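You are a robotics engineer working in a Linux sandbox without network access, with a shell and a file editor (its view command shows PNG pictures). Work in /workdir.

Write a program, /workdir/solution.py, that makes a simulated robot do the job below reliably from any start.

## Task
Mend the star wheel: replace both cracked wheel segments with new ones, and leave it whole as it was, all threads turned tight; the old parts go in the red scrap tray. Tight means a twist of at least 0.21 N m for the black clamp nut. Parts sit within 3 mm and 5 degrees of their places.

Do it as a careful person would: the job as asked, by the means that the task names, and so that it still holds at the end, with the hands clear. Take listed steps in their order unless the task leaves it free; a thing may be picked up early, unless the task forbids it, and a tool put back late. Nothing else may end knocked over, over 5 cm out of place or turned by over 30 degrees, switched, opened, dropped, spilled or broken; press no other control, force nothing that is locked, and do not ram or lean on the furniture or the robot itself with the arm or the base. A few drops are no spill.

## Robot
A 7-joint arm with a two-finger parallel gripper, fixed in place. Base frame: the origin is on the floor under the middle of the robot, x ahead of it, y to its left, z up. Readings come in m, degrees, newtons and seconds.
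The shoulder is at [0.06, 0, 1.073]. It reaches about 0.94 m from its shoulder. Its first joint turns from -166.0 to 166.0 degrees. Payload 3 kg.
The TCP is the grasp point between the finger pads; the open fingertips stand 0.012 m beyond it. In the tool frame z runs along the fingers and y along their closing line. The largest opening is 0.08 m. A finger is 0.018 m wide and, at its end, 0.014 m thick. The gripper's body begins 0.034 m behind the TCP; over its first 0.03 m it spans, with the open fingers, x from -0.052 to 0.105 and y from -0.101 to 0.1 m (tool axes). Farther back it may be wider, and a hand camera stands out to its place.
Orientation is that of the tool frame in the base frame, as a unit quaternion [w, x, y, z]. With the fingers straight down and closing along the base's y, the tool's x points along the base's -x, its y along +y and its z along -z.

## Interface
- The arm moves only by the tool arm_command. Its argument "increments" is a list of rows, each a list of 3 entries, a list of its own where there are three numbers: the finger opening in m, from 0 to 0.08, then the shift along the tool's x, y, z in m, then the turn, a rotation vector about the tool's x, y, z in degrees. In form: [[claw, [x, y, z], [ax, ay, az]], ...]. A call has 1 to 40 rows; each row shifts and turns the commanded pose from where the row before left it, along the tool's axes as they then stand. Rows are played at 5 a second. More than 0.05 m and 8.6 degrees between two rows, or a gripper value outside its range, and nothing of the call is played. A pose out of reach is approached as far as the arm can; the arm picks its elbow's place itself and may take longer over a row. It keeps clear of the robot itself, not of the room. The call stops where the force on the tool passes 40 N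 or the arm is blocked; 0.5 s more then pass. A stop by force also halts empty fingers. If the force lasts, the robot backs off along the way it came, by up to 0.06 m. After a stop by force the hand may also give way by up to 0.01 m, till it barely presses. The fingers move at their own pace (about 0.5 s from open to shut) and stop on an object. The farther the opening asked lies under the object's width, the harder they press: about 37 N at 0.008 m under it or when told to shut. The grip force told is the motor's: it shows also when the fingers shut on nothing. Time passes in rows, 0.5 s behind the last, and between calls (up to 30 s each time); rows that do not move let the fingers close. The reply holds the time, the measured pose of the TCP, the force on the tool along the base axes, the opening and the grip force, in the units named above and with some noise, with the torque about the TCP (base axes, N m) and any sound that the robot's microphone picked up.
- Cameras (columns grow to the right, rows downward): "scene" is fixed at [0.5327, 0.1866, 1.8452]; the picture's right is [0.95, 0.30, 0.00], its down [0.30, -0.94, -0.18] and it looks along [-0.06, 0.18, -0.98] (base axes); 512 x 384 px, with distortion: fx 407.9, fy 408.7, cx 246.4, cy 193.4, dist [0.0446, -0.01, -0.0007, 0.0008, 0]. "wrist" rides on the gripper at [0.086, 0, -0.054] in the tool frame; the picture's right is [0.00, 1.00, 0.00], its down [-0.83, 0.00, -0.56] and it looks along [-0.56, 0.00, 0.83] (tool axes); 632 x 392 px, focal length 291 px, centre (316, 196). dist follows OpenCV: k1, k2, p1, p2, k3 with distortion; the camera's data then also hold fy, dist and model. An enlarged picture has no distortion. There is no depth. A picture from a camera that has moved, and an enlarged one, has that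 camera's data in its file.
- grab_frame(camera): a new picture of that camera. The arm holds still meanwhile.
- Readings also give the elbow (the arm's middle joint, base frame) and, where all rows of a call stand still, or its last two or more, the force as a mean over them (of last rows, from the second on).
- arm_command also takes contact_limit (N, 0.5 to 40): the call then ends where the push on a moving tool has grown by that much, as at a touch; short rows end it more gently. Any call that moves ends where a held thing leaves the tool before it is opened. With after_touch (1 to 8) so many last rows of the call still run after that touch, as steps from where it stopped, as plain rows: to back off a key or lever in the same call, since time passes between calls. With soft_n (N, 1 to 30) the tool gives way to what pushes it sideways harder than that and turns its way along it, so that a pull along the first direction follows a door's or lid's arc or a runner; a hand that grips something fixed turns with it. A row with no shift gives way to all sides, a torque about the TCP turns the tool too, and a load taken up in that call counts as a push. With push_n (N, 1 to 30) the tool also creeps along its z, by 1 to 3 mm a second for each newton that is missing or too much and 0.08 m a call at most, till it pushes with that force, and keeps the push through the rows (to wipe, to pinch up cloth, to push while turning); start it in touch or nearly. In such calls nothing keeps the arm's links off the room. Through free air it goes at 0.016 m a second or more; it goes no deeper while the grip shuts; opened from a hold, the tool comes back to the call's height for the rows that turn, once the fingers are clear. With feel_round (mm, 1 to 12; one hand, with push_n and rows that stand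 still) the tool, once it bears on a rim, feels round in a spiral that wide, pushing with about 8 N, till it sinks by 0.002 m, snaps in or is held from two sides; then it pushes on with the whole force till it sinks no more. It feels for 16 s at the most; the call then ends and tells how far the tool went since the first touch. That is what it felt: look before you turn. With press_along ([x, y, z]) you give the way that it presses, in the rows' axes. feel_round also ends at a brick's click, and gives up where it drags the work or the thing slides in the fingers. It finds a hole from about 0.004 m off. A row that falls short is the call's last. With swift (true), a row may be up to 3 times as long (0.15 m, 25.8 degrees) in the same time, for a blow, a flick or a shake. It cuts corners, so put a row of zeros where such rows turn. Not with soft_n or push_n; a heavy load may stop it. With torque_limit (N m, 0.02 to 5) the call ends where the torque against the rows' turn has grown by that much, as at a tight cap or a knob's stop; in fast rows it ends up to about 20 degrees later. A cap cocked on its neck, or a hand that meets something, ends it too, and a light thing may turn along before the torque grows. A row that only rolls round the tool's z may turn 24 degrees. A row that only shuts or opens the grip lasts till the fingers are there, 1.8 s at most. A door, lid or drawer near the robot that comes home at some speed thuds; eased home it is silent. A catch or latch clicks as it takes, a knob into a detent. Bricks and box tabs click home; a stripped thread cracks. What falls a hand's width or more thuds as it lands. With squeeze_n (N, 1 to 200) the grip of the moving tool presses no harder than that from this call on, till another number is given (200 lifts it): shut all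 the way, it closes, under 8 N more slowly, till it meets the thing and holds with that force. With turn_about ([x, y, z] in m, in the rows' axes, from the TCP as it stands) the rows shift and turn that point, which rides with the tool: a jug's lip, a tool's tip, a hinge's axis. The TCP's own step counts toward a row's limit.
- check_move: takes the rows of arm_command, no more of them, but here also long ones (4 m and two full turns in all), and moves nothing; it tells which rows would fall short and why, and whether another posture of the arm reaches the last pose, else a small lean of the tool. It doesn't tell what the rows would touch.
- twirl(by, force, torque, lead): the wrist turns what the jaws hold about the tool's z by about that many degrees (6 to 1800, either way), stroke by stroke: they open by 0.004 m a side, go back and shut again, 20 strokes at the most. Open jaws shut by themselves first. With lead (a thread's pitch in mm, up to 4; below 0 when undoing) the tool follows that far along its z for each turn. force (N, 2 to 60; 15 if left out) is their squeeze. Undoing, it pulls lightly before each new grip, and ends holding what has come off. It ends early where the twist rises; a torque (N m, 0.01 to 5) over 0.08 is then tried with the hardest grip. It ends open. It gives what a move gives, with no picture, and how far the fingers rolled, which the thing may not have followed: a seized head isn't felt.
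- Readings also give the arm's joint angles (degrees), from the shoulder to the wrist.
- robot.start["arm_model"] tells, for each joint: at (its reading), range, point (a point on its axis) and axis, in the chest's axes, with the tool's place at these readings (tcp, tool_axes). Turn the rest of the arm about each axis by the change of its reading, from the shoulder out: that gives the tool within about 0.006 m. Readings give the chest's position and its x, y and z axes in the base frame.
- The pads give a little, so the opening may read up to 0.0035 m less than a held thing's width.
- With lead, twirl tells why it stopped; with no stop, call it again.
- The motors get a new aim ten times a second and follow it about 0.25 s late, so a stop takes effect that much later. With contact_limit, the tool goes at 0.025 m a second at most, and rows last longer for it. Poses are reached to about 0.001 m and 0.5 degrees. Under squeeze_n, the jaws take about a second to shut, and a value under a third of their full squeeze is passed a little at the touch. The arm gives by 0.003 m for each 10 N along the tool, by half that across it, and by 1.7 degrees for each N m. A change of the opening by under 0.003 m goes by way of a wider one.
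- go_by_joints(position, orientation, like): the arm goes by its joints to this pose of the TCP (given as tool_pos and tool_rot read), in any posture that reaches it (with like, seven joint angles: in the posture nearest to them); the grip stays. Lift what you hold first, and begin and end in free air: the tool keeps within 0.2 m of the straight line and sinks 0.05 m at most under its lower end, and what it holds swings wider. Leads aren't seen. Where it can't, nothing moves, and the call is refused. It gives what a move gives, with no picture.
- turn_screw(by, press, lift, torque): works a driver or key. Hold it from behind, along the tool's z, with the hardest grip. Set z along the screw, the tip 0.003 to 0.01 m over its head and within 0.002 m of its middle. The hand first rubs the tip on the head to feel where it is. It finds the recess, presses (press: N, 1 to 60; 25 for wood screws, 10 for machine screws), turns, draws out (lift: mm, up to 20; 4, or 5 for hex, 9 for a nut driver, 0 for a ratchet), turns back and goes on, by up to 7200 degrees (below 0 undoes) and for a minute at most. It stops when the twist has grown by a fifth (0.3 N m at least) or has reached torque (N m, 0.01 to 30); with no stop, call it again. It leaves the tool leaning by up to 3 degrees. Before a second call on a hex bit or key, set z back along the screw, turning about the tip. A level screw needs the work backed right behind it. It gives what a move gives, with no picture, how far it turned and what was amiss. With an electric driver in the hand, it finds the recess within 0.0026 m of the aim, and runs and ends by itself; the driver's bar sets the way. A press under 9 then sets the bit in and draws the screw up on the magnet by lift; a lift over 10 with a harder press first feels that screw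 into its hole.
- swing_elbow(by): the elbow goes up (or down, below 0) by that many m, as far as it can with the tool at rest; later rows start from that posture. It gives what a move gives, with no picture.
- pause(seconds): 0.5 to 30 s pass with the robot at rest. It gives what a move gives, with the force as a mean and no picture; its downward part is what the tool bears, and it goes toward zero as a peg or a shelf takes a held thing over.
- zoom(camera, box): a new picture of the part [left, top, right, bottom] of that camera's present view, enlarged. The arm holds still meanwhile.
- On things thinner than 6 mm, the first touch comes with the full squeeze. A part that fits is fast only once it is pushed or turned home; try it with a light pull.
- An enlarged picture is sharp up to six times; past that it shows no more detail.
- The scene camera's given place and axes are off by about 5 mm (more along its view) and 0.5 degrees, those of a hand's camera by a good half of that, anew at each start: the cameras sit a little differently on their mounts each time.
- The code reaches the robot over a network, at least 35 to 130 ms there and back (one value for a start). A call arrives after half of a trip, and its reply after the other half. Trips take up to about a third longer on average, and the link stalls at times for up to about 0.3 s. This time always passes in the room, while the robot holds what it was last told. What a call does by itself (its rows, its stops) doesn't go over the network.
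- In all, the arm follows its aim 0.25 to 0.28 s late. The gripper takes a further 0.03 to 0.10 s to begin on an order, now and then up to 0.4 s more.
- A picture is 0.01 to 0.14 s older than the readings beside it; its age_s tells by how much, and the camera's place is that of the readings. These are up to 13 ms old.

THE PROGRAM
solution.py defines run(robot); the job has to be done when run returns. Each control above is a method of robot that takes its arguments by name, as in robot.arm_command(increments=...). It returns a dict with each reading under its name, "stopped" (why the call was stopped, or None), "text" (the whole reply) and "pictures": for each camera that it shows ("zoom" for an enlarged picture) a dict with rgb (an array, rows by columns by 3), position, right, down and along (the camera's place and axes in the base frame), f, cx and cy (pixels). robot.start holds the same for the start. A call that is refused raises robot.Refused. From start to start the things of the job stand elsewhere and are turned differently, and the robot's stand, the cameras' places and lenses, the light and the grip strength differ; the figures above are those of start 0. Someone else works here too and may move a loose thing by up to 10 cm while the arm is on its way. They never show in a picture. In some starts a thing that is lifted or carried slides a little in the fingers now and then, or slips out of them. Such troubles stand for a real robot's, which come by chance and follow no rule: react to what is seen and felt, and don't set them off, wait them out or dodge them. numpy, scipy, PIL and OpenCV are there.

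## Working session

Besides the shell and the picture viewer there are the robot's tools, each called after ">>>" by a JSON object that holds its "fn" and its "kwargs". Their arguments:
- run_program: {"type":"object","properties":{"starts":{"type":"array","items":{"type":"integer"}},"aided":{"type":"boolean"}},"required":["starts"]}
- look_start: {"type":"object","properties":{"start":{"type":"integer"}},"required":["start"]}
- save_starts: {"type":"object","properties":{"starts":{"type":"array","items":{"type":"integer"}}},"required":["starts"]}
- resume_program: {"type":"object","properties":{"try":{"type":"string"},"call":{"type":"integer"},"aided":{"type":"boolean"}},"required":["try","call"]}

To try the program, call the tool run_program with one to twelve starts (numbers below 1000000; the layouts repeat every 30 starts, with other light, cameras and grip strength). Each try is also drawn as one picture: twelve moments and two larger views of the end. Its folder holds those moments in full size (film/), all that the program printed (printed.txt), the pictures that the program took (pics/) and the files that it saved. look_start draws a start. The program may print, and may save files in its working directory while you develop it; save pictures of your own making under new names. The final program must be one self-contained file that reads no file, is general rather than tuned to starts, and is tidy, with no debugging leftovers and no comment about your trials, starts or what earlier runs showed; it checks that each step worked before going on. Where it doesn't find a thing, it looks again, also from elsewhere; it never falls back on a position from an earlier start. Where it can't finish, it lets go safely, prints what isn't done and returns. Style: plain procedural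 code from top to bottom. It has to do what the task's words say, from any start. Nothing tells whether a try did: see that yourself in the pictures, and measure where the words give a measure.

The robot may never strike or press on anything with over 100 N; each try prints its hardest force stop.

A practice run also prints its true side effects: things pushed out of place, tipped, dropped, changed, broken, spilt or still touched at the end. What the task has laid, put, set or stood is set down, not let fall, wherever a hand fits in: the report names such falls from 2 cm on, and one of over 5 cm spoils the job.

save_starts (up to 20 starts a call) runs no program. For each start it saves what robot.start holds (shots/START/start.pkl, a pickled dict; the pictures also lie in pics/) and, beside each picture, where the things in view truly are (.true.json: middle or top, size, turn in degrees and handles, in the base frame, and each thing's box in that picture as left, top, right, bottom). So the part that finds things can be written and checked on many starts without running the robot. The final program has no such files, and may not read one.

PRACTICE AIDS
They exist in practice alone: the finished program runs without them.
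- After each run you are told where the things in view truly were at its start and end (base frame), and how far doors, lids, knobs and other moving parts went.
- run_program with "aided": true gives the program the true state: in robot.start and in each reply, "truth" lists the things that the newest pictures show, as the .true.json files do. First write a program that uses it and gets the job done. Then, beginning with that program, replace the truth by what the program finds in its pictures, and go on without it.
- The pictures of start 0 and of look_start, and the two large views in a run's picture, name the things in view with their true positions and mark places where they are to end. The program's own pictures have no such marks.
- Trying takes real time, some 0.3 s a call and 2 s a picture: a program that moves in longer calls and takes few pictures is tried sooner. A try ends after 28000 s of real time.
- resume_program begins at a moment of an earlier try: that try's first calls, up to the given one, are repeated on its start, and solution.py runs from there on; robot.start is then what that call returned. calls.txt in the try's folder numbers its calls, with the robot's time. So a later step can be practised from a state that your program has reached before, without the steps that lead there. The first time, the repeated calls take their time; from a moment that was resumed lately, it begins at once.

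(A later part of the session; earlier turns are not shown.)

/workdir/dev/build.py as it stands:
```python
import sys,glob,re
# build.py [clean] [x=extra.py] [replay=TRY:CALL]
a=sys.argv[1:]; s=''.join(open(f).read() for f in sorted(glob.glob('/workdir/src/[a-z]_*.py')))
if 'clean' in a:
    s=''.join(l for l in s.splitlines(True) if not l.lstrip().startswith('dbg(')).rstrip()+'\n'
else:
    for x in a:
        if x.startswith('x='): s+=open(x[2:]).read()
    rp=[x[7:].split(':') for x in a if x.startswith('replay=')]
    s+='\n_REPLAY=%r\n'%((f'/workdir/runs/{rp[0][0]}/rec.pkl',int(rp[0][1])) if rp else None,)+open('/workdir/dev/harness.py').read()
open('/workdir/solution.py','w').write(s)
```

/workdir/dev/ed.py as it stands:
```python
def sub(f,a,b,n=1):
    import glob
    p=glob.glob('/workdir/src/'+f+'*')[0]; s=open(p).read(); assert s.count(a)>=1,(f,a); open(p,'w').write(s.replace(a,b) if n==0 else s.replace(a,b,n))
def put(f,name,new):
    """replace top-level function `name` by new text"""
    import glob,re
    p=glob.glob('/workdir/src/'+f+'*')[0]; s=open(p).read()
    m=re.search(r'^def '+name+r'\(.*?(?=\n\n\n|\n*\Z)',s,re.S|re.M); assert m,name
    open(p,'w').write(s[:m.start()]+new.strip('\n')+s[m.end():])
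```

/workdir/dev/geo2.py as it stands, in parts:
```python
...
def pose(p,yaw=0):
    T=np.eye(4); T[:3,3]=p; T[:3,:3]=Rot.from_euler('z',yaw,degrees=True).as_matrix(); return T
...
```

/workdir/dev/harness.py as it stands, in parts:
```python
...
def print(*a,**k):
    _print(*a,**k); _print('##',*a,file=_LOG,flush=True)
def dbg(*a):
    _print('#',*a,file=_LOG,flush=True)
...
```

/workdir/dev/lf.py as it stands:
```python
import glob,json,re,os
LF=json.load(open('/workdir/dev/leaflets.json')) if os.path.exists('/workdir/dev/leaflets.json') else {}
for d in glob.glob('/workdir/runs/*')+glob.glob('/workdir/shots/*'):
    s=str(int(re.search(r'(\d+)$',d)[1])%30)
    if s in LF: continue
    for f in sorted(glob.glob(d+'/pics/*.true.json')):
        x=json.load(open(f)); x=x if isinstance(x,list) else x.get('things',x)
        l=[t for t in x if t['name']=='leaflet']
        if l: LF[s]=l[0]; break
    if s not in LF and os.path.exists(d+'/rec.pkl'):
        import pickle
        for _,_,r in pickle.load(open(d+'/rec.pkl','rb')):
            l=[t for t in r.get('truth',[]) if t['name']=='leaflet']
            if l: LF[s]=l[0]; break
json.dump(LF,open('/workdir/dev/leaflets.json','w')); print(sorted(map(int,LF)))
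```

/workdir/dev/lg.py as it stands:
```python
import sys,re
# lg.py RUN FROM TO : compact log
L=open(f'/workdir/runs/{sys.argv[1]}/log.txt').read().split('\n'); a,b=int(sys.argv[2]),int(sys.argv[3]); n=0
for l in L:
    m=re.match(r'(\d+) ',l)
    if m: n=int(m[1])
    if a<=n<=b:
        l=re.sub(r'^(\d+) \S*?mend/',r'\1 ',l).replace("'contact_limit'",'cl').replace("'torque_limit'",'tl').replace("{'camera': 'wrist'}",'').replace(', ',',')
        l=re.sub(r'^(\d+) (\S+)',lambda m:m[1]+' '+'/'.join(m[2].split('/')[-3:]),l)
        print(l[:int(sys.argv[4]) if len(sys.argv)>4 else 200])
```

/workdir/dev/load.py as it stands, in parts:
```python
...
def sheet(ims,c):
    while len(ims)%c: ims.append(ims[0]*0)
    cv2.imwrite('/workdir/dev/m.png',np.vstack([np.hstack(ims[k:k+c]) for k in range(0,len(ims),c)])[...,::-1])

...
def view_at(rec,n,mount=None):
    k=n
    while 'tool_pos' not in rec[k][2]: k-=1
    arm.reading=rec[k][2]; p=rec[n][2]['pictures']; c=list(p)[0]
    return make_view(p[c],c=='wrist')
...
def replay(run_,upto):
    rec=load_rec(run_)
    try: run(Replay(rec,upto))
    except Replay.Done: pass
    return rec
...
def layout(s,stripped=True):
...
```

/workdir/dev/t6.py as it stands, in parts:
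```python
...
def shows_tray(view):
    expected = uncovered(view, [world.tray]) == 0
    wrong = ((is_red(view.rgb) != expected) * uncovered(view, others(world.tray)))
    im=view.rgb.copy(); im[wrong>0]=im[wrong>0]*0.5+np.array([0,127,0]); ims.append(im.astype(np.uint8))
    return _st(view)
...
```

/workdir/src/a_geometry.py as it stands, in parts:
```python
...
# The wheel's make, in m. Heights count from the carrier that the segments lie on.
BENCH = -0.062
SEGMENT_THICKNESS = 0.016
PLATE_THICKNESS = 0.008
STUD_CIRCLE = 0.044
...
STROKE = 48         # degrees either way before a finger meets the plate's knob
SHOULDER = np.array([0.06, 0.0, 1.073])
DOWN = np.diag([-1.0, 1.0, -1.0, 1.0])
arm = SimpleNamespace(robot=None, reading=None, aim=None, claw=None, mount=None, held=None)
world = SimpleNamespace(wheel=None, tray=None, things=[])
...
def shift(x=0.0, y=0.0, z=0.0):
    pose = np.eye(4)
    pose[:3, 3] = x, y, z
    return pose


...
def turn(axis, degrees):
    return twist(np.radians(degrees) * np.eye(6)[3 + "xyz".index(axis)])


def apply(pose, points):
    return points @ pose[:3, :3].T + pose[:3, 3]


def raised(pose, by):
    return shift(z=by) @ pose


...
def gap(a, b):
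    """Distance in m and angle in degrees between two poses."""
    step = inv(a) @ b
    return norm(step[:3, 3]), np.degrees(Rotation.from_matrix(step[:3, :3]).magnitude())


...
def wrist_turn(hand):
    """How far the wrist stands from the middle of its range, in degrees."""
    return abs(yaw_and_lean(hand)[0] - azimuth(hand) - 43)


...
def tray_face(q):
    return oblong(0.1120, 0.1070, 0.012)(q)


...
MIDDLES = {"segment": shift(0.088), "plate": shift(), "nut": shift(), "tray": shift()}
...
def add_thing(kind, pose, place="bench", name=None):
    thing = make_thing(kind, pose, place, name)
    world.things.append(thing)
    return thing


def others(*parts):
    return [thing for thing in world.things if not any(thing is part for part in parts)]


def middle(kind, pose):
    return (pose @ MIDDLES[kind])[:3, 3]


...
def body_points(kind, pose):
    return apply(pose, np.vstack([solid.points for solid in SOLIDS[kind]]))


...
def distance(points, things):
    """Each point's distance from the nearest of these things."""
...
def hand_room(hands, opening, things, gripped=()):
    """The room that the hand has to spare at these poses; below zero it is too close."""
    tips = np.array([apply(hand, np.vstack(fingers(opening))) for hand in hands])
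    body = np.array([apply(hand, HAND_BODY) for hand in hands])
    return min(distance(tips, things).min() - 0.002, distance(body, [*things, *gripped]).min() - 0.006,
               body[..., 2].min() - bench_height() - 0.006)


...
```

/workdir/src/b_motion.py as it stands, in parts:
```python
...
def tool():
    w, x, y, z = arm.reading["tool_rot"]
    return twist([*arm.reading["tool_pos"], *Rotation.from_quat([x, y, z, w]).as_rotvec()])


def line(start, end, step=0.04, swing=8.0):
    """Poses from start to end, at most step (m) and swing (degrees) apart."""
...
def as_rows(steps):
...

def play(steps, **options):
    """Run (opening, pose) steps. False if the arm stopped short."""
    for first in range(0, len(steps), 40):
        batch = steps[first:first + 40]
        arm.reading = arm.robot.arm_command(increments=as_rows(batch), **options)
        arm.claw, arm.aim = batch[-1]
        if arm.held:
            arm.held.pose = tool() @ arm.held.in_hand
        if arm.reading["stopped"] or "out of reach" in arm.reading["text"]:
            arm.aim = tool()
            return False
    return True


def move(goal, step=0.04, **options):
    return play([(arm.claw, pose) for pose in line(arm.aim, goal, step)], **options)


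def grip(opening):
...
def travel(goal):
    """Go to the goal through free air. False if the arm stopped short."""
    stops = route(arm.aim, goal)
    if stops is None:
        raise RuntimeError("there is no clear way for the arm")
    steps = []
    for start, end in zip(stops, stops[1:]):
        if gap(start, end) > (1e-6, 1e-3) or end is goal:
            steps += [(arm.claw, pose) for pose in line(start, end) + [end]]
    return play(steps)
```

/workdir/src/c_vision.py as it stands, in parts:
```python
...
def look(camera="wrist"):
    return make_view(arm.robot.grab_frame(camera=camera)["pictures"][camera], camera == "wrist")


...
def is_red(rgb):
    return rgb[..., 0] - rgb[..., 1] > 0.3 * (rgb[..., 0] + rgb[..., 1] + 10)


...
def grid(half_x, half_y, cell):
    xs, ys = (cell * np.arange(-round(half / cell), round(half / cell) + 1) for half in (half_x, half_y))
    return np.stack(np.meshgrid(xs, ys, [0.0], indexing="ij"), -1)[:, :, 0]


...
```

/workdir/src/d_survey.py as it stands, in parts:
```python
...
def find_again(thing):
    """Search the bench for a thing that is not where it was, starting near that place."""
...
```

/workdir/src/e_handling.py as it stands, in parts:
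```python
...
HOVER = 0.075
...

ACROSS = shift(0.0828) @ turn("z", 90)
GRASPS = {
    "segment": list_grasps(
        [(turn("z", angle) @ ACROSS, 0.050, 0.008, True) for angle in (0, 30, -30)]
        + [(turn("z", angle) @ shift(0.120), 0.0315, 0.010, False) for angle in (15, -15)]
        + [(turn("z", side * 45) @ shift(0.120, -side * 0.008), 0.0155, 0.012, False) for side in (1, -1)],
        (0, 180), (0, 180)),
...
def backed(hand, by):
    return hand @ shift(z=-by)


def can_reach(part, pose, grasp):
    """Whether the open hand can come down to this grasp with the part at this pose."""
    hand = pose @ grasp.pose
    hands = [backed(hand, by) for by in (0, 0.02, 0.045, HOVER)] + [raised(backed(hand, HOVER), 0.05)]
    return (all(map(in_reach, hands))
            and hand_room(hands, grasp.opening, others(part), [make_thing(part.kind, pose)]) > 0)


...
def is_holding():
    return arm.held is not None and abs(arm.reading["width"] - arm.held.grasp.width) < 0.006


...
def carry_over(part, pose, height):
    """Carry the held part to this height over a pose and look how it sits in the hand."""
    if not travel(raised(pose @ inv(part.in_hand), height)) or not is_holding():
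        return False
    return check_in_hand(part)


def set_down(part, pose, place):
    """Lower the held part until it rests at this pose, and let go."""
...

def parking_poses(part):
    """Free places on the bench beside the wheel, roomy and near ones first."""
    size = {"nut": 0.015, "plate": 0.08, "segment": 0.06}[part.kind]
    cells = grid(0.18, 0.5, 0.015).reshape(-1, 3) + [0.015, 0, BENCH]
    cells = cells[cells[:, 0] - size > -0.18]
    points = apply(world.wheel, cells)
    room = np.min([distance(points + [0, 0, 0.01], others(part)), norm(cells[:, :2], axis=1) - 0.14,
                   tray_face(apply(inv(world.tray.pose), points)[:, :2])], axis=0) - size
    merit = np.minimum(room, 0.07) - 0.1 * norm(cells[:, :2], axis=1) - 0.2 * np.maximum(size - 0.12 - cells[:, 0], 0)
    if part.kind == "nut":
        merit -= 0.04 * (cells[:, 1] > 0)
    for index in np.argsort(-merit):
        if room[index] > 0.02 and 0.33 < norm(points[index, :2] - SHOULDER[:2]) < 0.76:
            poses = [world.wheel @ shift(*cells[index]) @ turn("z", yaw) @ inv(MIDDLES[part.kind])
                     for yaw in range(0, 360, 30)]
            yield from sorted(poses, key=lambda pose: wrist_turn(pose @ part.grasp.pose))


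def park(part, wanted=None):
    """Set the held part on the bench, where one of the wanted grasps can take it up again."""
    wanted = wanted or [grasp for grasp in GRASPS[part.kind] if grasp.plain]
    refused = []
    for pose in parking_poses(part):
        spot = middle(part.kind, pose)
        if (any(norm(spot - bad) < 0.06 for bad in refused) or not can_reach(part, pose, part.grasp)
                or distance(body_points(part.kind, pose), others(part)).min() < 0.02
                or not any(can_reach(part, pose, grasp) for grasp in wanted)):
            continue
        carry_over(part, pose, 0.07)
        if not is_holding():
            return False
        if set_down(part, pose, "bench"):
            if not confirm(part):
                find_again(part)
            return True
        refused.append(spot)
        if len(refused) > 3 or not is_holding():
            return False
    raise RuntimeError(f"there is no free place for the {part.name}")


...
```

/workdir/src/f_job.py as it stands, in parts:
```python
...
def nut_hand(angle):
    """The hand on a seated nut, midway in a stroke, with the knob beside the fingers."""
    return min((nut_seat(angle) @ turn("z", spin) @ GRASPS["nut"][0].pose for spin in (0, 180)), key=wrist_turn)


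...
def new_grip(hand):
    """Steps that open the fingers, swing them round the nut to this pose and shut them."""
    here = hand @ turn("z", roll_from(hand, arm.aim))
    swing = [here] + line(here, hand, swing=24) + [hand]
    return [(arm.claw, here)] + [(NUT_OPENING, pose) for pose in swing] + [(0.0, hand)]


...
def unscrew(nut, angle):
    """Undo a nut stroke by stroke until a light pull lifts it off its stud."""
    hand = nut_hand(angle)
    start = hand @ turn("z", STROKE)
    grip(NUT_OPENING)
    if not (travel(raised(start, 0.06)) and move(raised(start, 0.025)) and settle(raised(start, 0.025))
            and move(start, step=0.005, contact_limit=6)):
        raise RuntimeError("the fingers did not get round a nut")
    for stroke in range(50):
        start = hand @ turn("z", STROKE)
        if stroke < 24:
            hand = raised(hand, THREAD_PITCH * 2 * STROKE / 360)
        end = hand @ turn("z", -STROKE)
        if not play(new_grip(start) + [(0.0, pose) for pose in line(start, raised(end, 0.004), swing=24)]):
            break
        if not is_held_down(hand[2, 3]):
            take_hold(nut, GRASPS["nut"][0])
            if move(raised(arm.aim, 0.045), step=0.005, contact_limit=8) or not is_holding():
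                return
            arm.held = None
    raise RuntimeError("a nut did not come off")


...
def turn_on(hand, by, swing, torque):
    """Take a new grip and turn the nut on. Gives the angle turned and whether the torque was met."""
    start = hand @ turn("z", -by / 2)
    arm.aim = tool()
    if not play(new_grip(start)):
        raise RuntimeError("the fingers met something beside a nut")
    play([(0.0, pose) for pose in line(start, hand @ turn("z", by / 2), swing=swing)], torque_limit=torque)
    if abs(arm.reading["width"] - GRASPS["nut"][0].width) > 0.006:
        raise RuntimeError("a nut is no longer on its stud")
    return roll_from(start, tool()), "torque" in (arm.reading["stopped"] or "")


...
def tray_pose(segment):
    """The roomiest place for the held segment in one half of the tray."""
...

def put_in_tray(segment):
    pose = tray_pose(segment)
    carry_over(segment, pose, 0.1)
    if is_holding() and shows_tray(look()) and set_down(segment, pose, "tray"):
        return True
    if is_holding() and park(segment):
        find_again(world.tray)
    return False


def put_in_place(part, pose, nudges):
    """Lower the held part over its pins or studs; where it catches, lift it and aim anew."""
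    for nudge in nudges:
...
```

```bash
cd /workdir && cat > dev/t7.py <<'E'
exec(open('/workdir/dev/load.py').read())
def stretch(hand):
    wrist = hand[:3, 3] - 0.207 * hand[:3, 2] - SHOULDER
    along = wrist @ hand[:3, 2]
    return np.hypot(along, norm(wrist - along * hand[:3, 2]) - 0.088)
for s,k in ((9,1),(9,0)):
    part=layout(s)[k]
    if norm(middle('segment',inv(world.wheel)@part.pose)[:2])>0.2: continue
    res=[]
    for hi,(ang,side,w) in enumerate(((15,0,0.0315),(-15,0,0.0315),(45,1,0.0155),(-45,-1,0.0155))):
      for r in (0.120,0.125,0.129):
        for spin in (0,180):
          for tilt in range(-30,31,5):
            for dz in (0,0.003):
              height = 0.003 + dz+ 0.012 * np.cos(np.radians(tilt)) + 0.009 * abs(np.sin(np.radians(tilt)))
              hand=part.pose@turn('z',ang)@shift(r,-side*0.008)@turn('z',spin)@shift(z=height)@DOWN@turn('y',tilt)
              hands = [backed(hand, by) for by in (0, 0.02, 0.045, HOVER)]
              st=max(map(stretch,hands)); wt=wrist_turn(hand)
              if st>0.719 or wt>160: continue
              rs=[hand_room(hands,w+0.01,[t]) for t in others(part)]
              res.append((round(min(rs)*1000,1),others(part)[np.argmin(rs)].name,ang,r,spin,tilt,dz,round(st,3),round(wt)))
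    for x in sorted(res,reverse=True)[:25]: print(*x)
E
python3 dev/t7.py
```

```text
4.0 segment 45 0.129 0 15 0.003 0.717 15
3.5 segment 45 0.125 0 15 0.003 0.713 15
1.7 segment 45 0.12 0 15 0.003 0.709 15
1.4 segment -15 0.125 0 15 0.003 0.718 66
1.4 segment -15 0.12 0 15 0.003 0.713 66
1.1 segment 45 0.129 0 15 0 0.717 15
0.9 segment 45 0.125 0 15 0 0.713 15
-1.1 segment 45 0.12 0 15 0 0.709 15
-1.6 segment -15 0.125 0 15 0 0.718 66
-1.6 segment -15 0.12 0 15 0 0.713 66
-2.6 segment 45 0.129 0 10 0.003 0.694 15
-3.9 segment 45 0.125 0 10 0.003 0.69 15
-3.9 segment 45 0.12 0 10 0.003 0.686 15
-4.5 segment 15 0.129 0 10 0.003 0.713 41
-4.5 segment 15 0.125 0 10 0.003 0.709 41
-4.5 segment 15 0.12 0 10 0.003 0.704 41
-4.5 segment -15 0.129 0 10 0.003 0.697 66
-4.5 segment -15 0.125 0 10 0.003 0.694 66
-4.5 segment -15 0.12 0 10 0.003 0.689 66
-4.6 segment 45 0.129 0 10 0 0.694 15
-4.7 segment -15 0.129 180 -5 0.003 0.675 114
-4.8 segment 45 0.125 0 10 0 0.69 15
-4.8 segment -15 0.125 180 -10 0.003 0.694 114
-4.8 segment -15 0.125 180 -10 0 0.694 114
-5.1 segment -15 0.129 180 -5 0 0.676 114
```

```bash
cd /workdir && cat > dev/x1.py <<'E'

_play=play
def play(steps,**o):
    if len(_REC)<75: return _play(steps,**o)
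    hand=nut_hand(120)
    for sq,off in ((200,0),(200,0.001),(200,-0.001),(200,0.002),(200,-0.002),(25,0),(25,0.002),(25,-0.002),(25,0.003),(25,-0.003),(200,0.003),(200,-0.003)):
        start=hand@turn('z',STROKE)@shift(0,off,0); end=hand@turn('z',-STROKE)
        dbg('squeeze',sq,'off',off)
        _play([(0.04,arm.aim)]+[(0.04,p) for p in line(arm.aim,end,swing=24)+[end]])
        ng=new_grip(start); ng[0]=(0.04,ng[0][1])
        _play(ng[:-1]); dbg('err',(inv(hand@turn('z',STROKE))@tool())[:3,3]*1000)
        _play(ng[-1:],squeeze_n=sq)
    raise SystemExit
E
python3 dev/build.py x=dev/x1.py replay=018_start1:74
```

```text
(no output)
```

>>> {"fn": "resume_program", "kwargs": {"try": "018_start1", "call": 74}}

```text
start 1: the program ran to its end; ended at 230 s after 36 calls; force stops 1, the hardest at 40 N; side effects: sw nut1 is still touched; picture: runs/019_start1/film.png
truly, at the start (base frame, m): blue wheel segment middle [0.594, 0.452, 0.81], turned -45.0 degrees; blue wheel segment middle [0.433, 0.641, 0.748], turned -11.0 degrees; blue wheel segment middle [0.203, 0.565, 0.748], turned -54.0 degrees; blue wheel segment middle [0.594, 0.333, 0.81], turned -135.0 degrees; round clamp plate middle [0.534, 0.393, 0.846], turned -45.0 degrees; black clamp nut middle [0.565, 0.424, 0.836], turned -45.0 degrees; black clamp nut middle [0.491, 0.404, 0.836], turned -45.0 degrees; black clamp nut middle [0.545, 0.35, 0.836], turned -45.0 degrees; cracked wheel segment middle [0.474, 0.452, 0.81], turned 45.0 degrees; cracked wheel segment middle [0.474, 0.333, 0.81], turned 135.0 degrees; red scrap tray top [0.746, 0.18, 0.744], turned -45.0 degrees
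truly, at the end (base frame, m): blue wheel segment middle [0.594, 0.452, 0.81], turned -45.0 degrees; blue wheel segment middle [0.433, 0.641, 0.748], turned -11.0 degrees; blue wheel segment middle [0.203, 0.565, 0.748], turned -54.0 degrees; blue wheel segment middle [0.594, 0.333, 0.81], turned -135.0 degrees; round clamp plate middle [0.534, 0.393, 0.846], turned -45.0 degrees; black clamp nut middle [0.523, 0.19, 0.75], turned 1.0 degrees; black clamp nut middle [0.491, 0.404, 0.836], turned -47.0 degrees; black clamp nut middle [0.545, 0.35, 0.836], turned -45.0 degrees; cracked wheel segment middle [0.474, 0.452, 0.81], turned 45.0 degrees; cracked wheel segment middle [0.474, 0.333, 0.81], turned 135.0 degrees; red scrap tray top [0.746, 0.18, 0.744], turned -45.0 degrees; leaflet middle [0.779, 0.609, 0.873], turned -49.0 degrees; red scrap tray middle [0.746, 0.18, 0.757], turned -45.0 degrees
```

```bash
cd /workdir && python3 dev/lg.py 019_start1 75 200 230 | sed 's/unscrew[^ ]* //' | awk '/# squeeze/{printf "\n%s ",$0;next} /# err/{printf "%s ",$0; e=1; next} e==1{printf "%s",$0; e=0}'
```

```text
# err [-0.0302  0.6942 -0.6332] 77 1 {'squeeze_n': 200} t 170.4 [0.4913,0.404,0.844] F [2.6,0.9,0.5] T 0.01 w 0.0284 45 
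# squeeze 200 off 0.001 # err [-0.3531  1.9887 -0.2332] 80 1 {'squeeze_n': 200} t 175.6 [0.4911,0.4041,0.844] F [0.6,0.2,0.9] T 0.01 w 0.0284 45 ['stops so far: 1,the hardest at 40 N','stopped in row 1: the force on the tool passed its limit at 40 N (the readings are from after
# squeeze 200 off -0.001 # err [ 0.387  -1.2257 -0.3332] 83 1 {'squeeze_n': 200} t 180.7 [0.4915,0.4034,0.8436] F [-4.3,-1.9,0.7] T 0.0 w 0.0287 45 ['stops so far: 1,the hardest at 40 N']
# squeeze 200 off 0.002 # err [-0.5279  1.4506  0.2668] 86 1 {'squeeze_n': 200} t 186.1 [0.491,0.4044,0.8432] F [4.2,3.5,-0.7] T 0.03 w 0.0285 45 ['stops so far: 1,the hardest at 40 N']
# squeeze 200 off -0.002 # err [-0.7208 -2.5759 -0.4332] 89 1 {'squeeze_n': 200} t 191.4 [0.491,0.4045,0.8434] F [-5.1,-1.2,0.5] T -0.02 w 0.0284 45 ['stops so far: 1,the hardest at 40 N']
# squeeze 25 off 0 # err [ 0.2928 -0.6003 -0.7332] 92 1 {'squeeze_n': 25} t 197.3 [0.4916,0.4036,0.844] F [-4.3,-0.2,0.1] T 0.01 w 0.0285 22 ['stops so far: 1,the hardest at 40 N']
# squeeze 25 off 0.002 # err [ 0.0958  1.7685 -0.2332] 95 1 {'squeeze_n': 25} t 202.4 [0.4915,0.4034,0.8438] F [3.5,2.5,-0.1] T 0.03 w 0.0288 22 ['stops so far: 1,the hardest at 40 N']
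# squeeze 25 off -0.002 # err [-0.1442 -1.9453 -0.6332] 98 1 {'squeeze_n': 25} t 207.9 [0.4912,0.4042,0.8439] F [-7.4,-4.7,3.1] T -0.01 w 0.0285 22 ['stops so far: 1,the hardest at 40 N']
# squeeze 25 off 0.003 # err [0.3109 2.8882 0.3668] 101 1 {'squeeze_n': 25} t 213.6 [0.4917,0.4033,0.8441] F [7.8,4.7,-0.2] T 0.06 w 0.0285 22 ['stops so far: 1,the hardest at 40 N']
# squeeze 25 off -0.003 # err [ 0.0879 -3.0616 -0.2332] 104 1 {'squeeze_n': 25} t 219.2 [0.4914,0.4042,0.8433] F [-6.4,-4.5,2.3] T 0.03 w 0.0286 22 ['stops so far: 1,the hardest at 40 N']
# squeeze 200 off 0.003 # err [ 0.7161  2.5335 -0.7332] 107 1 {'squeeze_n': 200} t 224.3 [0.4914,0.4031,0.8441] F [5.9,2.5,-0.2] T 0.01 w 0.0287 45 ['stops so far: 1,the hardest at 40 N']
# squeeze 200 off -0.003 # err [ 0.6713 -3.3255 -0.1332] 110 1 {'squeeze_n': 200} t 229.7 [0.4917,0.4034,0.8435] F [-7.5,-4.5,1.4] T 0.05 w 0.0285 45 ['stops so far: 1,the hardest at 40 N']
```

```bash
cd /workdir && python3 - <<'E'
exec(open('/workdir/dev/ed.py').read())
put('b_','play','''
def play(steps, **options):
    """Run (opening, pose) steps. False if the arm stopped short.

    The fingers close gently, and press with all their force from the next call on.
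    """
    for first in range(0, len(steps), 40):
        batch = steps[first:first + 40]
        squeeze = 25 if arm.claw or any(claw for claw, _ in batch) else 200
        arm.reading = arm.robot.arm_command(increments=as_rows(batch), squeeze_n=squeeze, **options)
        arm.claw, arm.aim = batch[-1]
        if arm.held:
            arm.held.pose = tool() @ arm.held.in_hand
        if arm.reading["stopped"] or "out of reach" in arm.reading["text"]:
            arm.aim = tool()
            return False
    return True
''')
sub('b_','''    steps = []
    for start, end in zip(stops, stops[1:]):
        if gap(start, end) > (1e-6, 1e-3) or end is goal:
            steps += [(arm.claw, pose) for pose in line(start, end) + [end]]
''','''    pace = (0.015, 6.0) if arm.held else (0.04, 8.0)
    steps = []
    for start, end in zip(stops, stops[1:]):
        if end is goal or not np.allclose(start, end):
            steps += [(arm.claw, pose) for pose in line(start, end, *pace) + [end]]
''')
sub('c_','> 0.3 * (rgb[..., 0] + rgb[..., 1] + 10)','> 0.15 * (rgb[..., 0] + rgb[..., 1] + 10)')
sub('e_','shift(0.0828)','shift(0.0816)')
sub('f_','''        if not play(new_grip(start) + [(0.0, pose) for pose in line(start, raised(end, 0.004), swing=24)]):
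            break
''','''        play(new_grip(start))
        if not play([(0.0, pose) for pose in line(start, raised(end, 0.004), swing=24)]):
            break
''')
put('f_','put_in_tray','''
def put_in_tray(segment):
    for _ in range(3):
        pose = tray_pose(segment)
        carry_over(segment, pose, 0.1)
        if is_holding() and shows_tray(look()) and set_down(segment, pose, "tray"):
            return True
        if not is_holding():
            break
        find_again(world.tray)
    return False
''')
put('e_','parking_poses','''
def parking_poses(part):
    """Free places on the bench: the roomy, near ones first, and nuts on the tray's side."""
    size = {"nut": 0.015, "plate": 0.08, "segment": 0.05}[part.kind]
    cells = grid(0.21, 0.54, 0.015).reshape(-1, 3) + [0, 0, BENCH]
    points = apply(world.wheel, cells)
    away = norm(cells[:, :2], axis=1)
    room = np.min([distance(points + [0, 0, 0.01], others(part)), away - 0.135,
                   tray_face(apply(inv(world.tray.pose), points)[:, :2])], axis=0) - size
    to_edge = cells[:, 0] - BENCH_EDGE - size
    merit = np.minimum(room, 0.035) - 0.1 * away + 0.2 * np.minimum(to_edge, 0.12)
    if part.kind == "nut":
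        merit -= 0.03 * (cells[:, 1] > 0)
    for index in np.argsort(-merit):
        if room[index] > 0.015 and to_edge[index] > 0.02:
            poses = [world.wheel @ shift(*cells[index]) @ turn("z", yaw) @ inv(MIDDLES[part.kind])
                     for yaw in range(0, 360, 30)]
            yield from sorted(poses, key=lambda pose: wrist_turn(pose @ part.grasp.pose))


def is_parking_place(part, pose, wanted):
    return (can_reach(part, pose, part.grasp) and any(can_reach(part, pose, grasp) for grasp in wanted)
            and distance(body_points(part.kind, pose), others(part)).min() > 0.015)
''')
sub('e_','''        if (any(norm(spot - bad) < 0.06 for bad in refused) or not can_reach(part, pose, part.grasp)
                or distance(body_points(part.kind, pose), others(part)).min() < 0.02
                or not any(can_reach(part, pose, grasp) for grasp in wanted)):
''','''        if any(norm(spot - bad) < 0.06 for bad in refused) or not is_parking_place(part, pose, wanted):
''')
sub('a_','BENCH = -0.062\n','BENCH = -0.062\nBENCH_EDGE = -0.22\n')
E
cat > dev/t8.py <<'E'
exec(open('/workdir/dev/load.py').read())
import matplotlib; 
E
cat > dev/t8.py <<'E'
exec(open('/workdir/dev/load.py').read())
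ims=[]
def draw(tag):
    im=np.full((220,440,3),230,np.uint8)
    def px(P): q=apply(inv(world.wheel),P); return np.c_[220-q[:,1]*360,135-q[:,0]*360].round().astype(int)
    col={'segment':(0,60,220),'nut':(0,0,0),'plate':(90,90,90),'tray':(220,0,0),'stand':(150,150,150),'leaflet':(0,150,0)}
    for t in world.things:
        for p in px(body_points(t.kind,t.pose)): cv2.circle(im,tuple(p.tolist()),0,col[t.kind])
    cv2.line(im,(0,214),(440,214),(0,0,0)); cv2.putText(im,tag,(3,14),0,0.5,(0,0,0)); cv2.rectangle(im,(0,0),(439,219),(0,0,0)); ims.append(im)
for s in map(int,sys.argv[1:]):
    sp=layout(s,False); t0=time.time(); tag=str(s)
    for kind in ('nut','nut','nut','plate','segment'):
        part=add_thing(kind,raised(world.wheel,0.5)); part.grasp=GRASPS[kind][0]; wanted=[g for g in GRASPS[kind] if g.plain][:2 if kind=='segment' else 99]
        pose=next((p for p in parking_poses(part) if is_parking_place(part,p,wanted)),None)
        if pose is None: tag+=' NO '+kind; world.things.pop()
        else: part.pose=pose
    draw(tag+' %.0fs'%(time.time()-t0))
sheet(ims,3)
E
python3 dev/t8.py 1 2 7 9 12 14 17 19 22 24 27 28
```

```text
(no output)
```

View /workdir/dev/m.png

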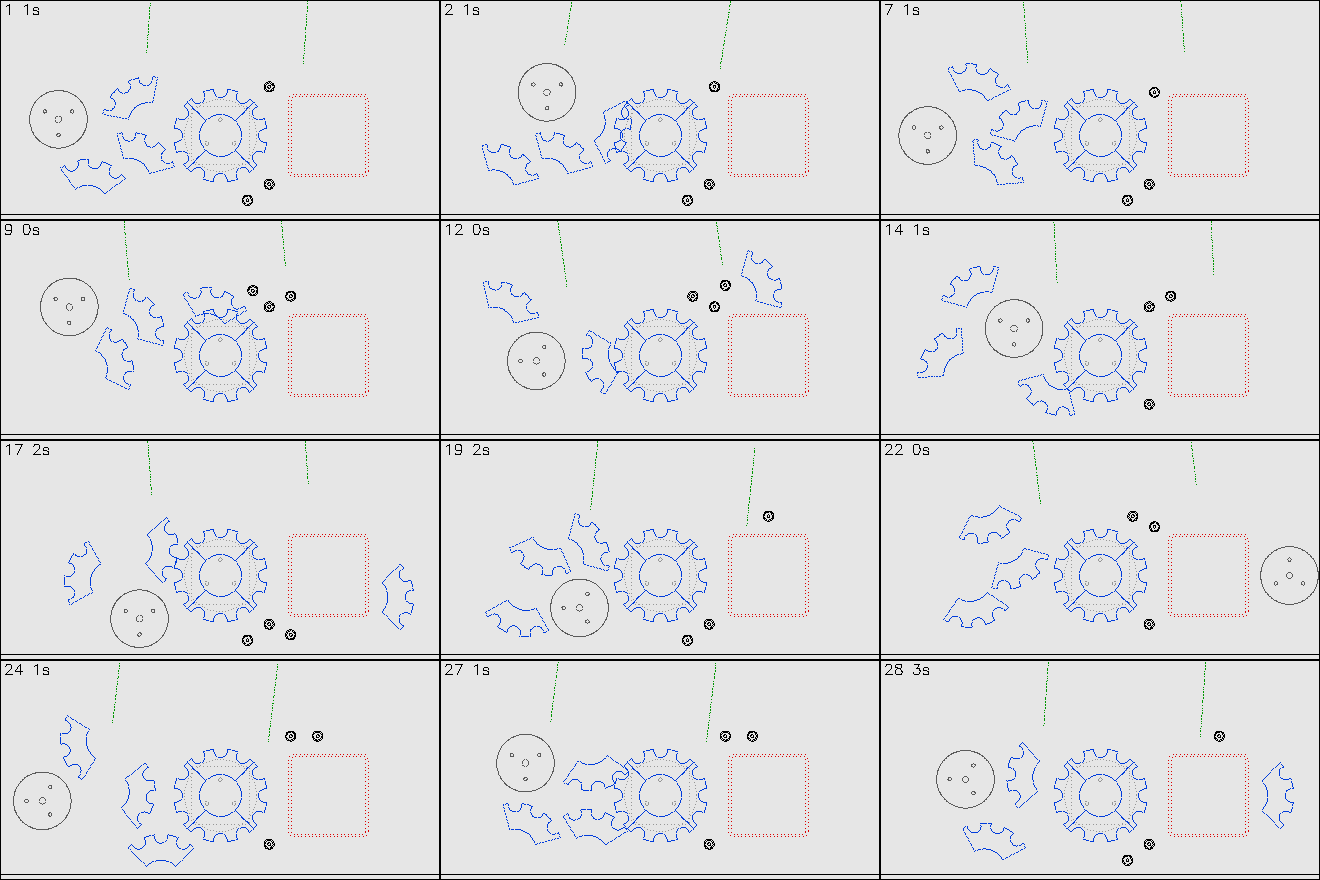

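```bash
cd /workdir && python3 - <<'E'
exec(open('/workdir/dev/ed.py').read())
sub('e_','merit = np.minimum(room, 0.035) - 0.1 * away + 0.2 * np.minimum(to_edge, 0.12)','merit = np.minimum(room, 0.03 + size / 2) - 0.1 * away + 0.4 * np.minimum(to_edge, 0.09)')
E
python3 dev/build.py
```

```text
(no output)
```

>>> {"fn": "run_program", "kwargs": {"starts": [0,2,3,4,5,6,8,10], "aided": true}}

```text
start 0: the program ran to its end; ended at 120 s after 41 calls; force stops 0; side effects: none; picture: runs/020_start0/film.png
truly, at the start (base frame, m): blue wheel segment middle [0.629, 0.488, 0.81], turned -45.0 degrees; blue wheel segment middle [0.494, 0.651, 0.748], turned -105.0 degrees; blue wheel segment middle [0.271, 0.58, 0.748], turned -80.0 degrees; blue wheel segment middle [0.629, 0.368, 0.81], turned -135.0 degrees; round clamp plate middle [0.569, 0.428, 0.846], turned -45.0 degrees; black clamp nut middle [0.6, 0.459, 0.836], turned -45.0 degrees; black clamp nut middle [0.527, 0.439, 0.836], turned -45.0 degrees; black clamp nut middle [0.581, 0.385, 0.836], turned -45.0 degrees; cracked wheel segment middle [0.509, 0.488, 0.81], turned 45.0 degrees; cracked wheel segment middle [0.509, 0.368, 0.81], turned 135.0 degrees; red scrap tray top [0.781, 0.216, 0.744], turned -45.0 degrees
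truly, at the end (base frame, m): blue wheel segment middle [0.629, 0.488, 0.81], turned -45.0 degrees; blue wheel segment middle [0.494, 0.651, 0.748], turned -105.0 degrees; blue wheel segment middle [0.271, 0.58, 0.748], turned -80.0 degrees; blue wheel segment middle [0.629, 0.368, 0.81], turned -135.0 degrees; round clamp plate middle [0.569, 0.428, 0.846], turned -45.0 degrees; black clamp nut middle [0.6, 0.459, 0.836], turned -45.0 degrees; black clamp nut middle [0.527, 0.439, 0.836], turned -45.0 degrees; black clamp nut middle [0.581, 0.385, 0.836], turned -45.0 degrees; cracked wheel segment middle [0.509, 0.488, 0.81], turned 45.0 degrees; cracked wheel segment middle [0.509, 0.368, 0.81], turned 135.0 degrees; red scrap tray middle [0.781, 0.216, 0.757], turned -45.0 degrees
Stopped because the tray and two new segments were not all found. Not done: find the parts; take off the nuts and the plate; put the cracked segments in the tray; fit the new segments; put the plate back and tighten the nuts; check the result.

start 2: the program ran to its end; ended at 119 s after 41 calls; force stops 0; side effects: none; picture: runs/020_start2/film.png
truly, at the start (base frame, m): blue wheel segment middle [0.594, 0.452, 0.81], turned -45.0 degrees; blue wheel segment middle [0.45, 0.493, 0.748], turned -153.0 degrees; blue wheel segment middle [0.18, 0.633, 0.748], turned -75.0 degrees; blue wheel segment middle [0.594, 0.333, 0.81], turned -135.0 degrees; round clamp plate middle [0.534, 0.392, 0.846], turned -45.0 degrees; black clamp nut middle [0.565, 0.424, 0.836], turned -45.0 degrees; black clamp nut middle [0.491, 0.404, 0.836], turned -45.0 degrees; black clamp nut middle [0.545, 0.35, 0.836], turned -45.0 degrees; cracked wheel segment middle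 [0.474, 0.452, 0.81], turned 45.0 degrees; cracked wheel segment middle [0.474, 0.333, 0.81], turned 135.0 degrees; red scrap tray top [0.746, 0.18, 0.744], turned -45.0 degrees
truly, at the end (base frame, m): blue wheel segment middle [0.594, 0.452, 0.81], turned -45.0 degrees; blue wheel segment middle [0.45, 0.493, 0.748], turned -153.0 degrees; blue wheel segment middle [0.18, 0.633, 0.748], turned -75.0 degrees; blue wheel segment middle [0.594, 0.333, 0.81], turned -135.0 degrees; round clamp plate middle [0.534, 0.392, 0.846], turned -45.0 degrees; black clamp nut middle [0.565, 0.424, 0.836], turned -45.0 degrees; black clamp nut middle [0.491, 0.404, 0.836], turned -45.0 degrees; black clamp nut middle [0.545, 0.35, 0.836], turned -45.0 degrees; cracked wheel segment middle [0.474, 0.452, 0.81], turned 45.0 degrees; cracked wheel segment middle [0.474, 0.333, 0.81], turned 135.0 degrees; red scrap tray top [0.746, 0.18, 0.744], turned -45.0 degrees; red scrap tray middle [0.746, 0.18, 0.757], turned -45.0 degrees
Stopped because the tray and two new segments were not all found. Not done: find the parts; take off the nuts and the plate; put the cracked segments in the tray; fit the new segments; put the plate back and tighten the nuts; check the result.

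start 3: the program ran to its end; ended at 108 s after 39 calls; force stops 0; side effects: none; picture: runs/020_start3/film.png
truly, at the start (base frame, m): blue wheel segment middle [0.664, 0.452, 0.81], turned -45.0 degrees; blue wheel segment middle [0.454, 0.601, 0.748], turned 132.0 degrees; blue wheel segment middle [0.289, 0.555, 0.748], turned -67.0 degrees; blue wheel segment middle [0.664, 0.333, 0.81], turned -135.0 degrees; round clamp plate middle [0.605, 0.392, 0.846], turned -45.0 degrees; black clamp nut middle [0.636, 0.424, 0.836], turned -45.0 degrees; black clamp nut middle [0.562, 0.404, 0.836], turned -45.0 degrees; black clamp nut middle [0.616, 0.35, 0.836], turned -45.0 degrees; cracked wheel segment middle [0.545, 0.452, 0.81], turned 45.0 degrees; cracked wheel segment middle [0.545, 0.333, 0.81], turned 135.0 degrees; red scrap tray top [0.817, 0.18, 0.744], turned -45.0 degrees
truly, at the end (base frame, m): blue wheel segment middle [0.664, 0.452, 0.81], turned -45.0 degrees; blue wheel segment middle [0.454, 0.601, 0.748], turned 132.0 degrees; blue wheel segment middle [0.289, 0.555, 0.748], turned -67.0 degrees; blue wheel segment middle [0.664, 0.333, 0.81], turned -135.0 degrees; round clamp plate middle [0.605, 0.392, 0.846], turned -45.0 degrees; black clamp nut middle [0.636, 0.424, 0.836], turned -45.0 degrees; black clamp nut middle [0.562, 0.404, 0.836], turned -45.0 degrees; black clamp nut middle [0.616, 0.35, 0.836], turned -45.0 degrees; cracked wheel segment middle [0.545, 0.452, 0.81], turned 45.0 degrees; cracked wheel segment middle [0.545, 0.333, 0.81], turned 135.0 degrees; red scrap tray top [0.817, 0.18, 0.744], turned -45.0 degrees
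Stopped because the tray and two new segments were not all found. Not done: find the parts; take off the nuts and the plate; put the cracked segments in the tray; fit the new segments; put the plate back and tighten the nuts; check the result.

start 4: the program ran to its end; ended at 122 s after 41 calls; force stops 0; side effects: none; picture: runs/020_start4/film.png
truly, at the start (base frame, m): blue wheel segment middle [0.558, 0.417, 0.81], turned -45.0 degrees; blue wheel segment middle [0.388, 0.613, 0.748], turned -112.0 degrees; blue wheel segment middle [0.294, 0.436, 0.748], turned -30.0 degrees; blue wheel segment middle [0.558, 0.297, 0.81], turned -135.0 degrees; round clamp plate middle [0.498, 0.357, 0.846], turned -45.0 degrees; black clamp nut middle [0.53, 0.388, 0.836], turned -45.0 degrees; black clamp nut middle [0.456, 0.369, 0.836], turned -45.0 degrees; black clamp nut middle [0.51, 0.315, 0.836], turned -45.0 degrees; cracked wheel segment middle [0.439, 0.417, 0.81], turned 45.0 degrees; cracked wheel segment middle [0.439, 0.297, 0.81], turned 135.0 degrees; red scrap tray top [0.711, 0.145, 0.744], turned -45.0 degrees
truly, at the end (base frame, m): blue wheel segment middle [0.558, 0.417, 0.81], turned -45.0 degrees; blue wheel segment middle [0.388, 0.613, 0.748], turned -112.0 degrees; blue wheel segment middle [0.294, 0.436, 0.748], turned -30.0 degrees; blue wheel segment middle [0.558, 0.297, 0.81], turned -135.0 degrees; round clamp plate middle [0.498, 0.357, 0.846], turned -45.0 degrees; black clamp nut middle [0.53, 0.388, 0.836], turned -45.0 degrees; black clamp nut middle [0.456, 0.369, 0.836], turned -45.0 degrees; black clamp nut middle [0.51, 0.315, 0.836], turned -45.0 degrees; cracked wheel segment middle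 [0.439, 0.417, 0.81], turned 45.0 degrees; cracked wheel segment middle [0.439, 0.297, 0.81], turned 135.0 degrees; red scrap tray middle [0.711, 0.145, 0.757], turned -45.0 degrees
Stopped because the tray and two new segments were not all found. Not done: find the parts; take off the nuts and the plate; put the cracked segments in the tray; fit the new segments; put the plate back and tighten the nuts; check the result.

start 5: the program ran to its end; ended at 122 s after 41 calls; force stops 0; side effects: none; picture: runs/020_start5/film.png
truly, at the start (base frame, m): blue wheel segment middle [0.523, 0.382, 0.81], turned -45.0 degrees; blue wheel segment middle [0.248, 0.607, 0.748], turned -148.0 degrees; blue wheel segment middle [0.293, 0.429, 0.748], turned 49.0 degrees; blue wheel segment middle [0.523, 0.262, 0.81], turned -135.0 degrees; round clamp plate middle [0.463, 0.322, 0.846], turned -45.0 degrees; black clamp nut middle [0.494, 0.353, 0.836], turned -45.0 degrees; black clamp nut middle [0.421, 0.333, 0.836], turned -45.0 degrees; black clamp nut middle [0.474, 0.279, 0.836], turned -45.0 degrees; cracked wheel segment middle [0.403, 0.382, 0.81], turned 45.0 degrees; cracked wheel segment middle [0.403, 0.262, 0.81], turned 135.0 degrees; red scrap tray top [0.675, 0.11, 0.744], turned -45.0 degrees; red scrap tray middle [0.675, 0.11, 0.757], turned -45.0 degrees
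truly, at the end (base frame, m): blue wheel segment middle [0.523, 0.382, 0.81], turned -45.0 degrees; blue wheel segment middle [0.248, 0.607, 0.748], turned -148.0 degrees; blue wheel segment middle [0.293, 0.429, 0.748], turned 49.0 degrees; blue wheel segment middle [0.523, 0.262, 0.81], turned -135.0 degrees; round clamp plate middle [0.463, 0.322, 0.846], turned -45.0 degrees; black clamp nut middle [0.494, 0.353, 0.836], turned -45.0 degrees; black clamp nut middle [0.421, 0.333, 0.836], turned -45.0 degrees; black clamp nut middle [0.474, 0.279, 0.836], turned -45.0 degrees; cracked wheel segment middle [0.403, 0.382, 0.81], turned 45.0 degrees; cracked wheel segment middle [0.403, 0.262, 0.81], turned 135.0 degrees; red scrap tray middle [0.675, 0.11, 0.757], turned -45.0 degrees
Stopped because the tray and two new segments were not all found. Not done: find the parts; take off the nuts and the plate; put the cracked segments in the tray; fit the new segments; put the plate back and tighten the nuts; check the result.

start 6: the program ran to its end; ended at 119 s after 41 calls; force stops 0; side effects: none; picture: runs/020_start6/film.png
truly, at the start (base frame, m): blue wheel segment middle [0.64, -0.05, 0.81], turned -90.0 degrees; blue wheel segment middle [0.581, 0.167, 0.748], turned -92.0 degrees; blue wheel segment middle [0.433, 0.242, 0.748], turned 122.0 degrees; blue wheel segment middle [0.555, -0.135, 0.81], turned 180.0 degrees; round clamp plate middle [0.555, -0.05, 0.846], turned -90.0 degrees; black clamp nut middle [0.599, -0.05, 0.836], turned -90.0 degrees; black clamp nut middle [0.533, -0.012, 0.836], turned -90.0 degrees; black clamp nut middle [0.533, -0.088, 0.836], turned -90.0 degrees; cracked wheel segment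 middle [0.555, 0.035, 0.81], turned 0.0 degrees; cracked wheel segment middle [0.47, -0.05, 0.81], turned 90.0 degrees; red scrap tray top [0.555, -0.35, 0.744], turned -90.0 degrees
truly, at the end (base frame, m): blue wheel segment middle [0.64, -0.05, 0.81], turned -90.0 degrees; blue wheel segment middle [0.581, 0.167, 0.748], turned -92.0 degrees; blue wheel segment middle [0.433, 0.242, 0.748], turned 122.0 degrees; blue wheel segment middle [0.555, -0.135, 0.81], turned 180.0 degrees; round clamp plate middle [0.555, -0.05, 0.846], turned -90.0 degrees; black clamp nut middle [0.599, -0.05, 0.836], turned -90.0 degrees; black clamp nut middle [0.533, -0.012, 0.836], turned -90.0 degrees; black clamp nut middle [0.533, -0.088, 0.836], turned -90.0 degrees; cracked wheel segment middle [0.555, 0.035, 0.81], turned 0.0 degrees; cracked wheel segment middle [0.47, -0.05, 0.81], turned 90.0 degrees; red scrap tray top [0.555, -0.35, 0.744], turned -90.0 degrees; red scrap tray middle [0.555, -0.35, 0.757], turned -90.0 degrees
Stopped because the tray and two new segments were not all found. Not done: find the parts; take off the nuts and the plate; put the cracked segments in the tray; fit the new segments; put the plate back and tighten the nuts; check the result.

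start 8: the program ran to its end; ended at 112 s after 39 calls; force stops 0; side effects: none; picture: runs/020_start8/film.png
truly, at the start (base frame, m): blue wheel segment middle [0.487, 0.346, 0.81], turned -45.0 degrees; blue wheel segment middle [0.337, 0.531, 0.748], turned 158.0 degrees; blue wheel segment middle [0.19, 0.424, 0.748], turned -31.0 degrees; blue wheel segment middle [0.488, 0.227, 0.81], turned -135.0 degrees; round clamp plate middle [0.428, 0.286, 0.846], turned -45.0 degrees; black clamp nut middle [0.459, 0.318, 0.836], turned -45.0 degrees; black clamp nut middle [0.385, 0.298, 0.836], turned -45.0 degrees; black clamp nut middle [0.439, 0.244, 0.836], turned -45.0 degrees; cracked wheel segment middle [0.368, 0.346, 0.81], turned 45.0 degrees; cracked wheel segment middle [0.368, 0.227, 0.81], turned 135.0 degrees; red scrap tray top [0.64, 0.074, 0.744], turned -45.0 degrees
truly, at the end (base frame, m): blue wheel segment middle [0.487, 0.346, 0.81], turned -45.0 degrees; blue wheel segment middle [0.337, 0.531, 0.748], turned 158.0 degrees; blue wheel segment middle [0.19, 0.424, 0.748], turned -31.0 degrees; blue wheel segment middle [0.488, 0.227, 0.81], turned -135.0 degrees; round clamp plate middle [0.428, 0.286, 0.846], turned -45.0 degrees; black clamp nut middle [0.459, 0.318, 0.836], turned -45.0 degrees; black clamp nut middle [0.385, 0.298, 0.836], turned -45.0 degrees; black clamp nut middle [0.439, 0.244, 0.836], turned -45.0 degrees; cracked wheel segment middle [0.368, 0.346, 0.81], turned 45.0 degrees; cracked wheel segment middle [0.368, 0.227, 0.81], turned 135.0 degrees; red scrap tray top [0.64, 0.074, 0.744], turned -45.0 degrees; red scrap tray middle [0.64, 0.074, 0.757], turned -45.0 degrees
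Stopped because the tray and two new segments were not all found. Not done: find the parts; take off the nuts and the plate; put the cracked segments in the tray; fit the new segments; put the plate back and tighten the nuts; check the result.

start 10: the program ran to its end; ended at 121 s after 41 calls; force stops 0; side effects: none; picture: runs/020_start10/film.png
truly, at the start (base frame, m): blue wheel segment middle [0.488, 0.488, 0.81], turned -45.0 degrees; blue wheel segment middle [0.205, 0.684, 0.748], turned -73.0 degrees; blue wheel segment middle [0.075, 0.569, 0.748], turned 115.0 degrees; blue wheel segment middle [0.488, 0.368, 0.81], turned -135.0 degrees; round clamp plate middle [0.428, 0.428, 0.846], turned -45.0 degrees; black clamp nut middle [0.459, 0.459, 0.836], turned -45.0 degrees; black clamp nut middle [0.385, 0.439, 0.836], turned -45.0 degrees; black clamp nut middle [0.439, 0.385, 0.836], turned -45.0 degrees; cracked wheel segment middle [0.368, 0.488, 0.81], turned 45.0 degrees; cracked wheel segment middle [0.368, 0.368, 0.81], turned 135.0 degrees; red scrap tray top [0.64, 0.216, 0.744], turned -45.0 degrees
truly, at the end (base frame, m): blue wheel segment middle [0.488, 0.488, 0.81], turned -45.0 degrees; blue wheel segment middle [0.205, 0.684, 0.748], turned -73.0 degrees; blue wheel segment middle [0.075, 0.569, 0.748], turned 115.0 degrees; blue wheel segment middle [0.488, 0.368, 0.81], turned -135.0 degrees; round clamp plate middle [0.428, 0.428, 0.846], turned -45.0 degrees; black clamp nut middle [0.459, 0.459, 0.836], turned -45.0 degrees; black clamp nut middle [0.385, 0.439, 0.836], turned -45.0 degrees; black clamp nut middle [0.439, 0.385, 0.836], turned -45.0 degrees; cracked wheel segment middle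 [0.368, 0.488, 0.81], turned 45.0 degrees; cracked wheel segment middle [0.368, 0.368, 0.81], turned 135.0 degrees; red scrap tray middle [0.64, 0.216, 0.757], turned -45.0 degrees
Stopped because the tray and two new segments were not all found. Not done: find the parts; take off the nuts and the plate; put the cracked segments in the tray; fit the new segments; put the plate back and tighten the nuts; check the result.
```

```bash
cd /workdir && python3 dev/lf.py; python3 dev/lg.py 020_start4 22 27 | head -40; cat > dev/t6.py <<'E'
exec(open('/workdir/dev/load.py').read())
def dbg(*a): pass
rec=replay('020_start4',22)
views=[view_at(rec,n) for n in (19,21,23)]
ims=[]
for v in views[1:]:
    im=v.rgb.copy(); m=is_red(v.rgb); im[m]=im[m]*0.5+np.array([0,127,0]); ims.append(im.astype(np.uint8))
sheet(ims,2)
E
python3 dev/t6.py
```

```text
[0, 1, 2, 3, 4, 5, 6, 7, 8, 9, 10, 12, 14, 17, 19, 22, 24, 27, 28]
22 survey_bench/look_from/travel 11 {'squeeze_n': 25} t 35.6 [0.6221,0.0554,1.0711] F [1.1,0.4,0.3] T -0.02 w 0.08 0 
23 survey_bench/look_from/look grab_frame  
# leaflet 0.17909507
# refine tray 0.2 38 [-0.0001 -0.0188  0.0445]
# refine tray 0.21 42 [-0.0005 -0.0001  0.0367]
# refine tray 0.12 27 [ 0.0028 -0.0114  0.0015]
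# refine tray 0.47 98 [ 0.0027 -0.0152  0.0008]
# refine tray 0.04 9 [-0.0119 -0.0032  0.0795]
# refine tray 0.16 34 [ 0.0027 -0.0123 -0.0027]
# refine tray 0.51 107 [ 0.0028  0.0219 -0.0015]
# refine tray 0.04 7 [-0.001  -0.0033  0.0405]
# refine segment 0.89 254 [-0.0022 -0.0004  0.0457]
# refine segment 0.86 255 [ 0.0016 -0.0002 -0.0242]
# refine segment 0.14 40 [-0.0043 -0.0007  0.0767]
# refine segment 0.17 52 [-0.0103  0.0012 -0.0918]
# refine segment 0.15 45 [-0.0015  0.0002 -0.0572]
# refine segment 0.19 55 [ 0.0064  0.0077 -0.2361]
# refine segment 0.24 75 [-0.0105  0.0056 -0.0077]
# refine segment 0.86 255 [-0.0218 -0.0114 -0.2336]
24 survey_bench/look_from/travel 15 {'squeeze_n': 25} t 43.1 [0.5544,0.4121,1.0663] F [0.4,-0.5,0.2] T -0.02 w 0.08 0 
25 survey_bench/look_from/look grab_frame  
# refine tray 0.2 38 [-0.0001 -0.0188  0.0445]
# refine tray 0.21 42 [-0.0005 -0.0001  0.0367]
# refine tray 0.12 27 [ 0.0028 -0.0114  0.0015]
# refine tray 0.47 98 [ 0.0027 -0.0152  0.0008]
# refine tray 0.04 9 [-0.0119 -0.0032  0.0795]
# refine tray 0.16 34 [ 0.0027 -0.0123 -0.0027]
# refine tray 0.51 107 [ 0.0028  0.0219 -0.0015]
# refine tray 0.04 7 [-0.001  -0.0033  0.0405]
# refine segment 0.86 327 [ 0.0002 -0.0009  0.0455]
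# refine segment 0.83 368 [-0.0008  0.0004 -0.0245]
# refine segment 0.22 98 [-0.0077  0.0056 -0.0189]
# refine segment 0.17 67 [-0.0006  0.0042 -0.0738]
# refine segment 0.44 192 [0.0004 0.0123 0.0825]
# refine segment 0.13 48 [-0.0059  0.002   0.0929]
# refine segment 0.19 82 [-0.0022 -0.0023 -0.1281]
# refine segment 0.86 327 [-0.0031  0.0239 -0.2684]
26 survey_bench/look_from/travel 11 {'squeeze_n': 25} t 48.8 [0.286,0.5681,1.0658] F [0.2,0.2,0.1] T -0.03 w 0.08 0 
27 survey_bench/look_from/look grab_frame  
# refine tray 0.2 38 [-0.0001 -0.0188  0.0445]
```

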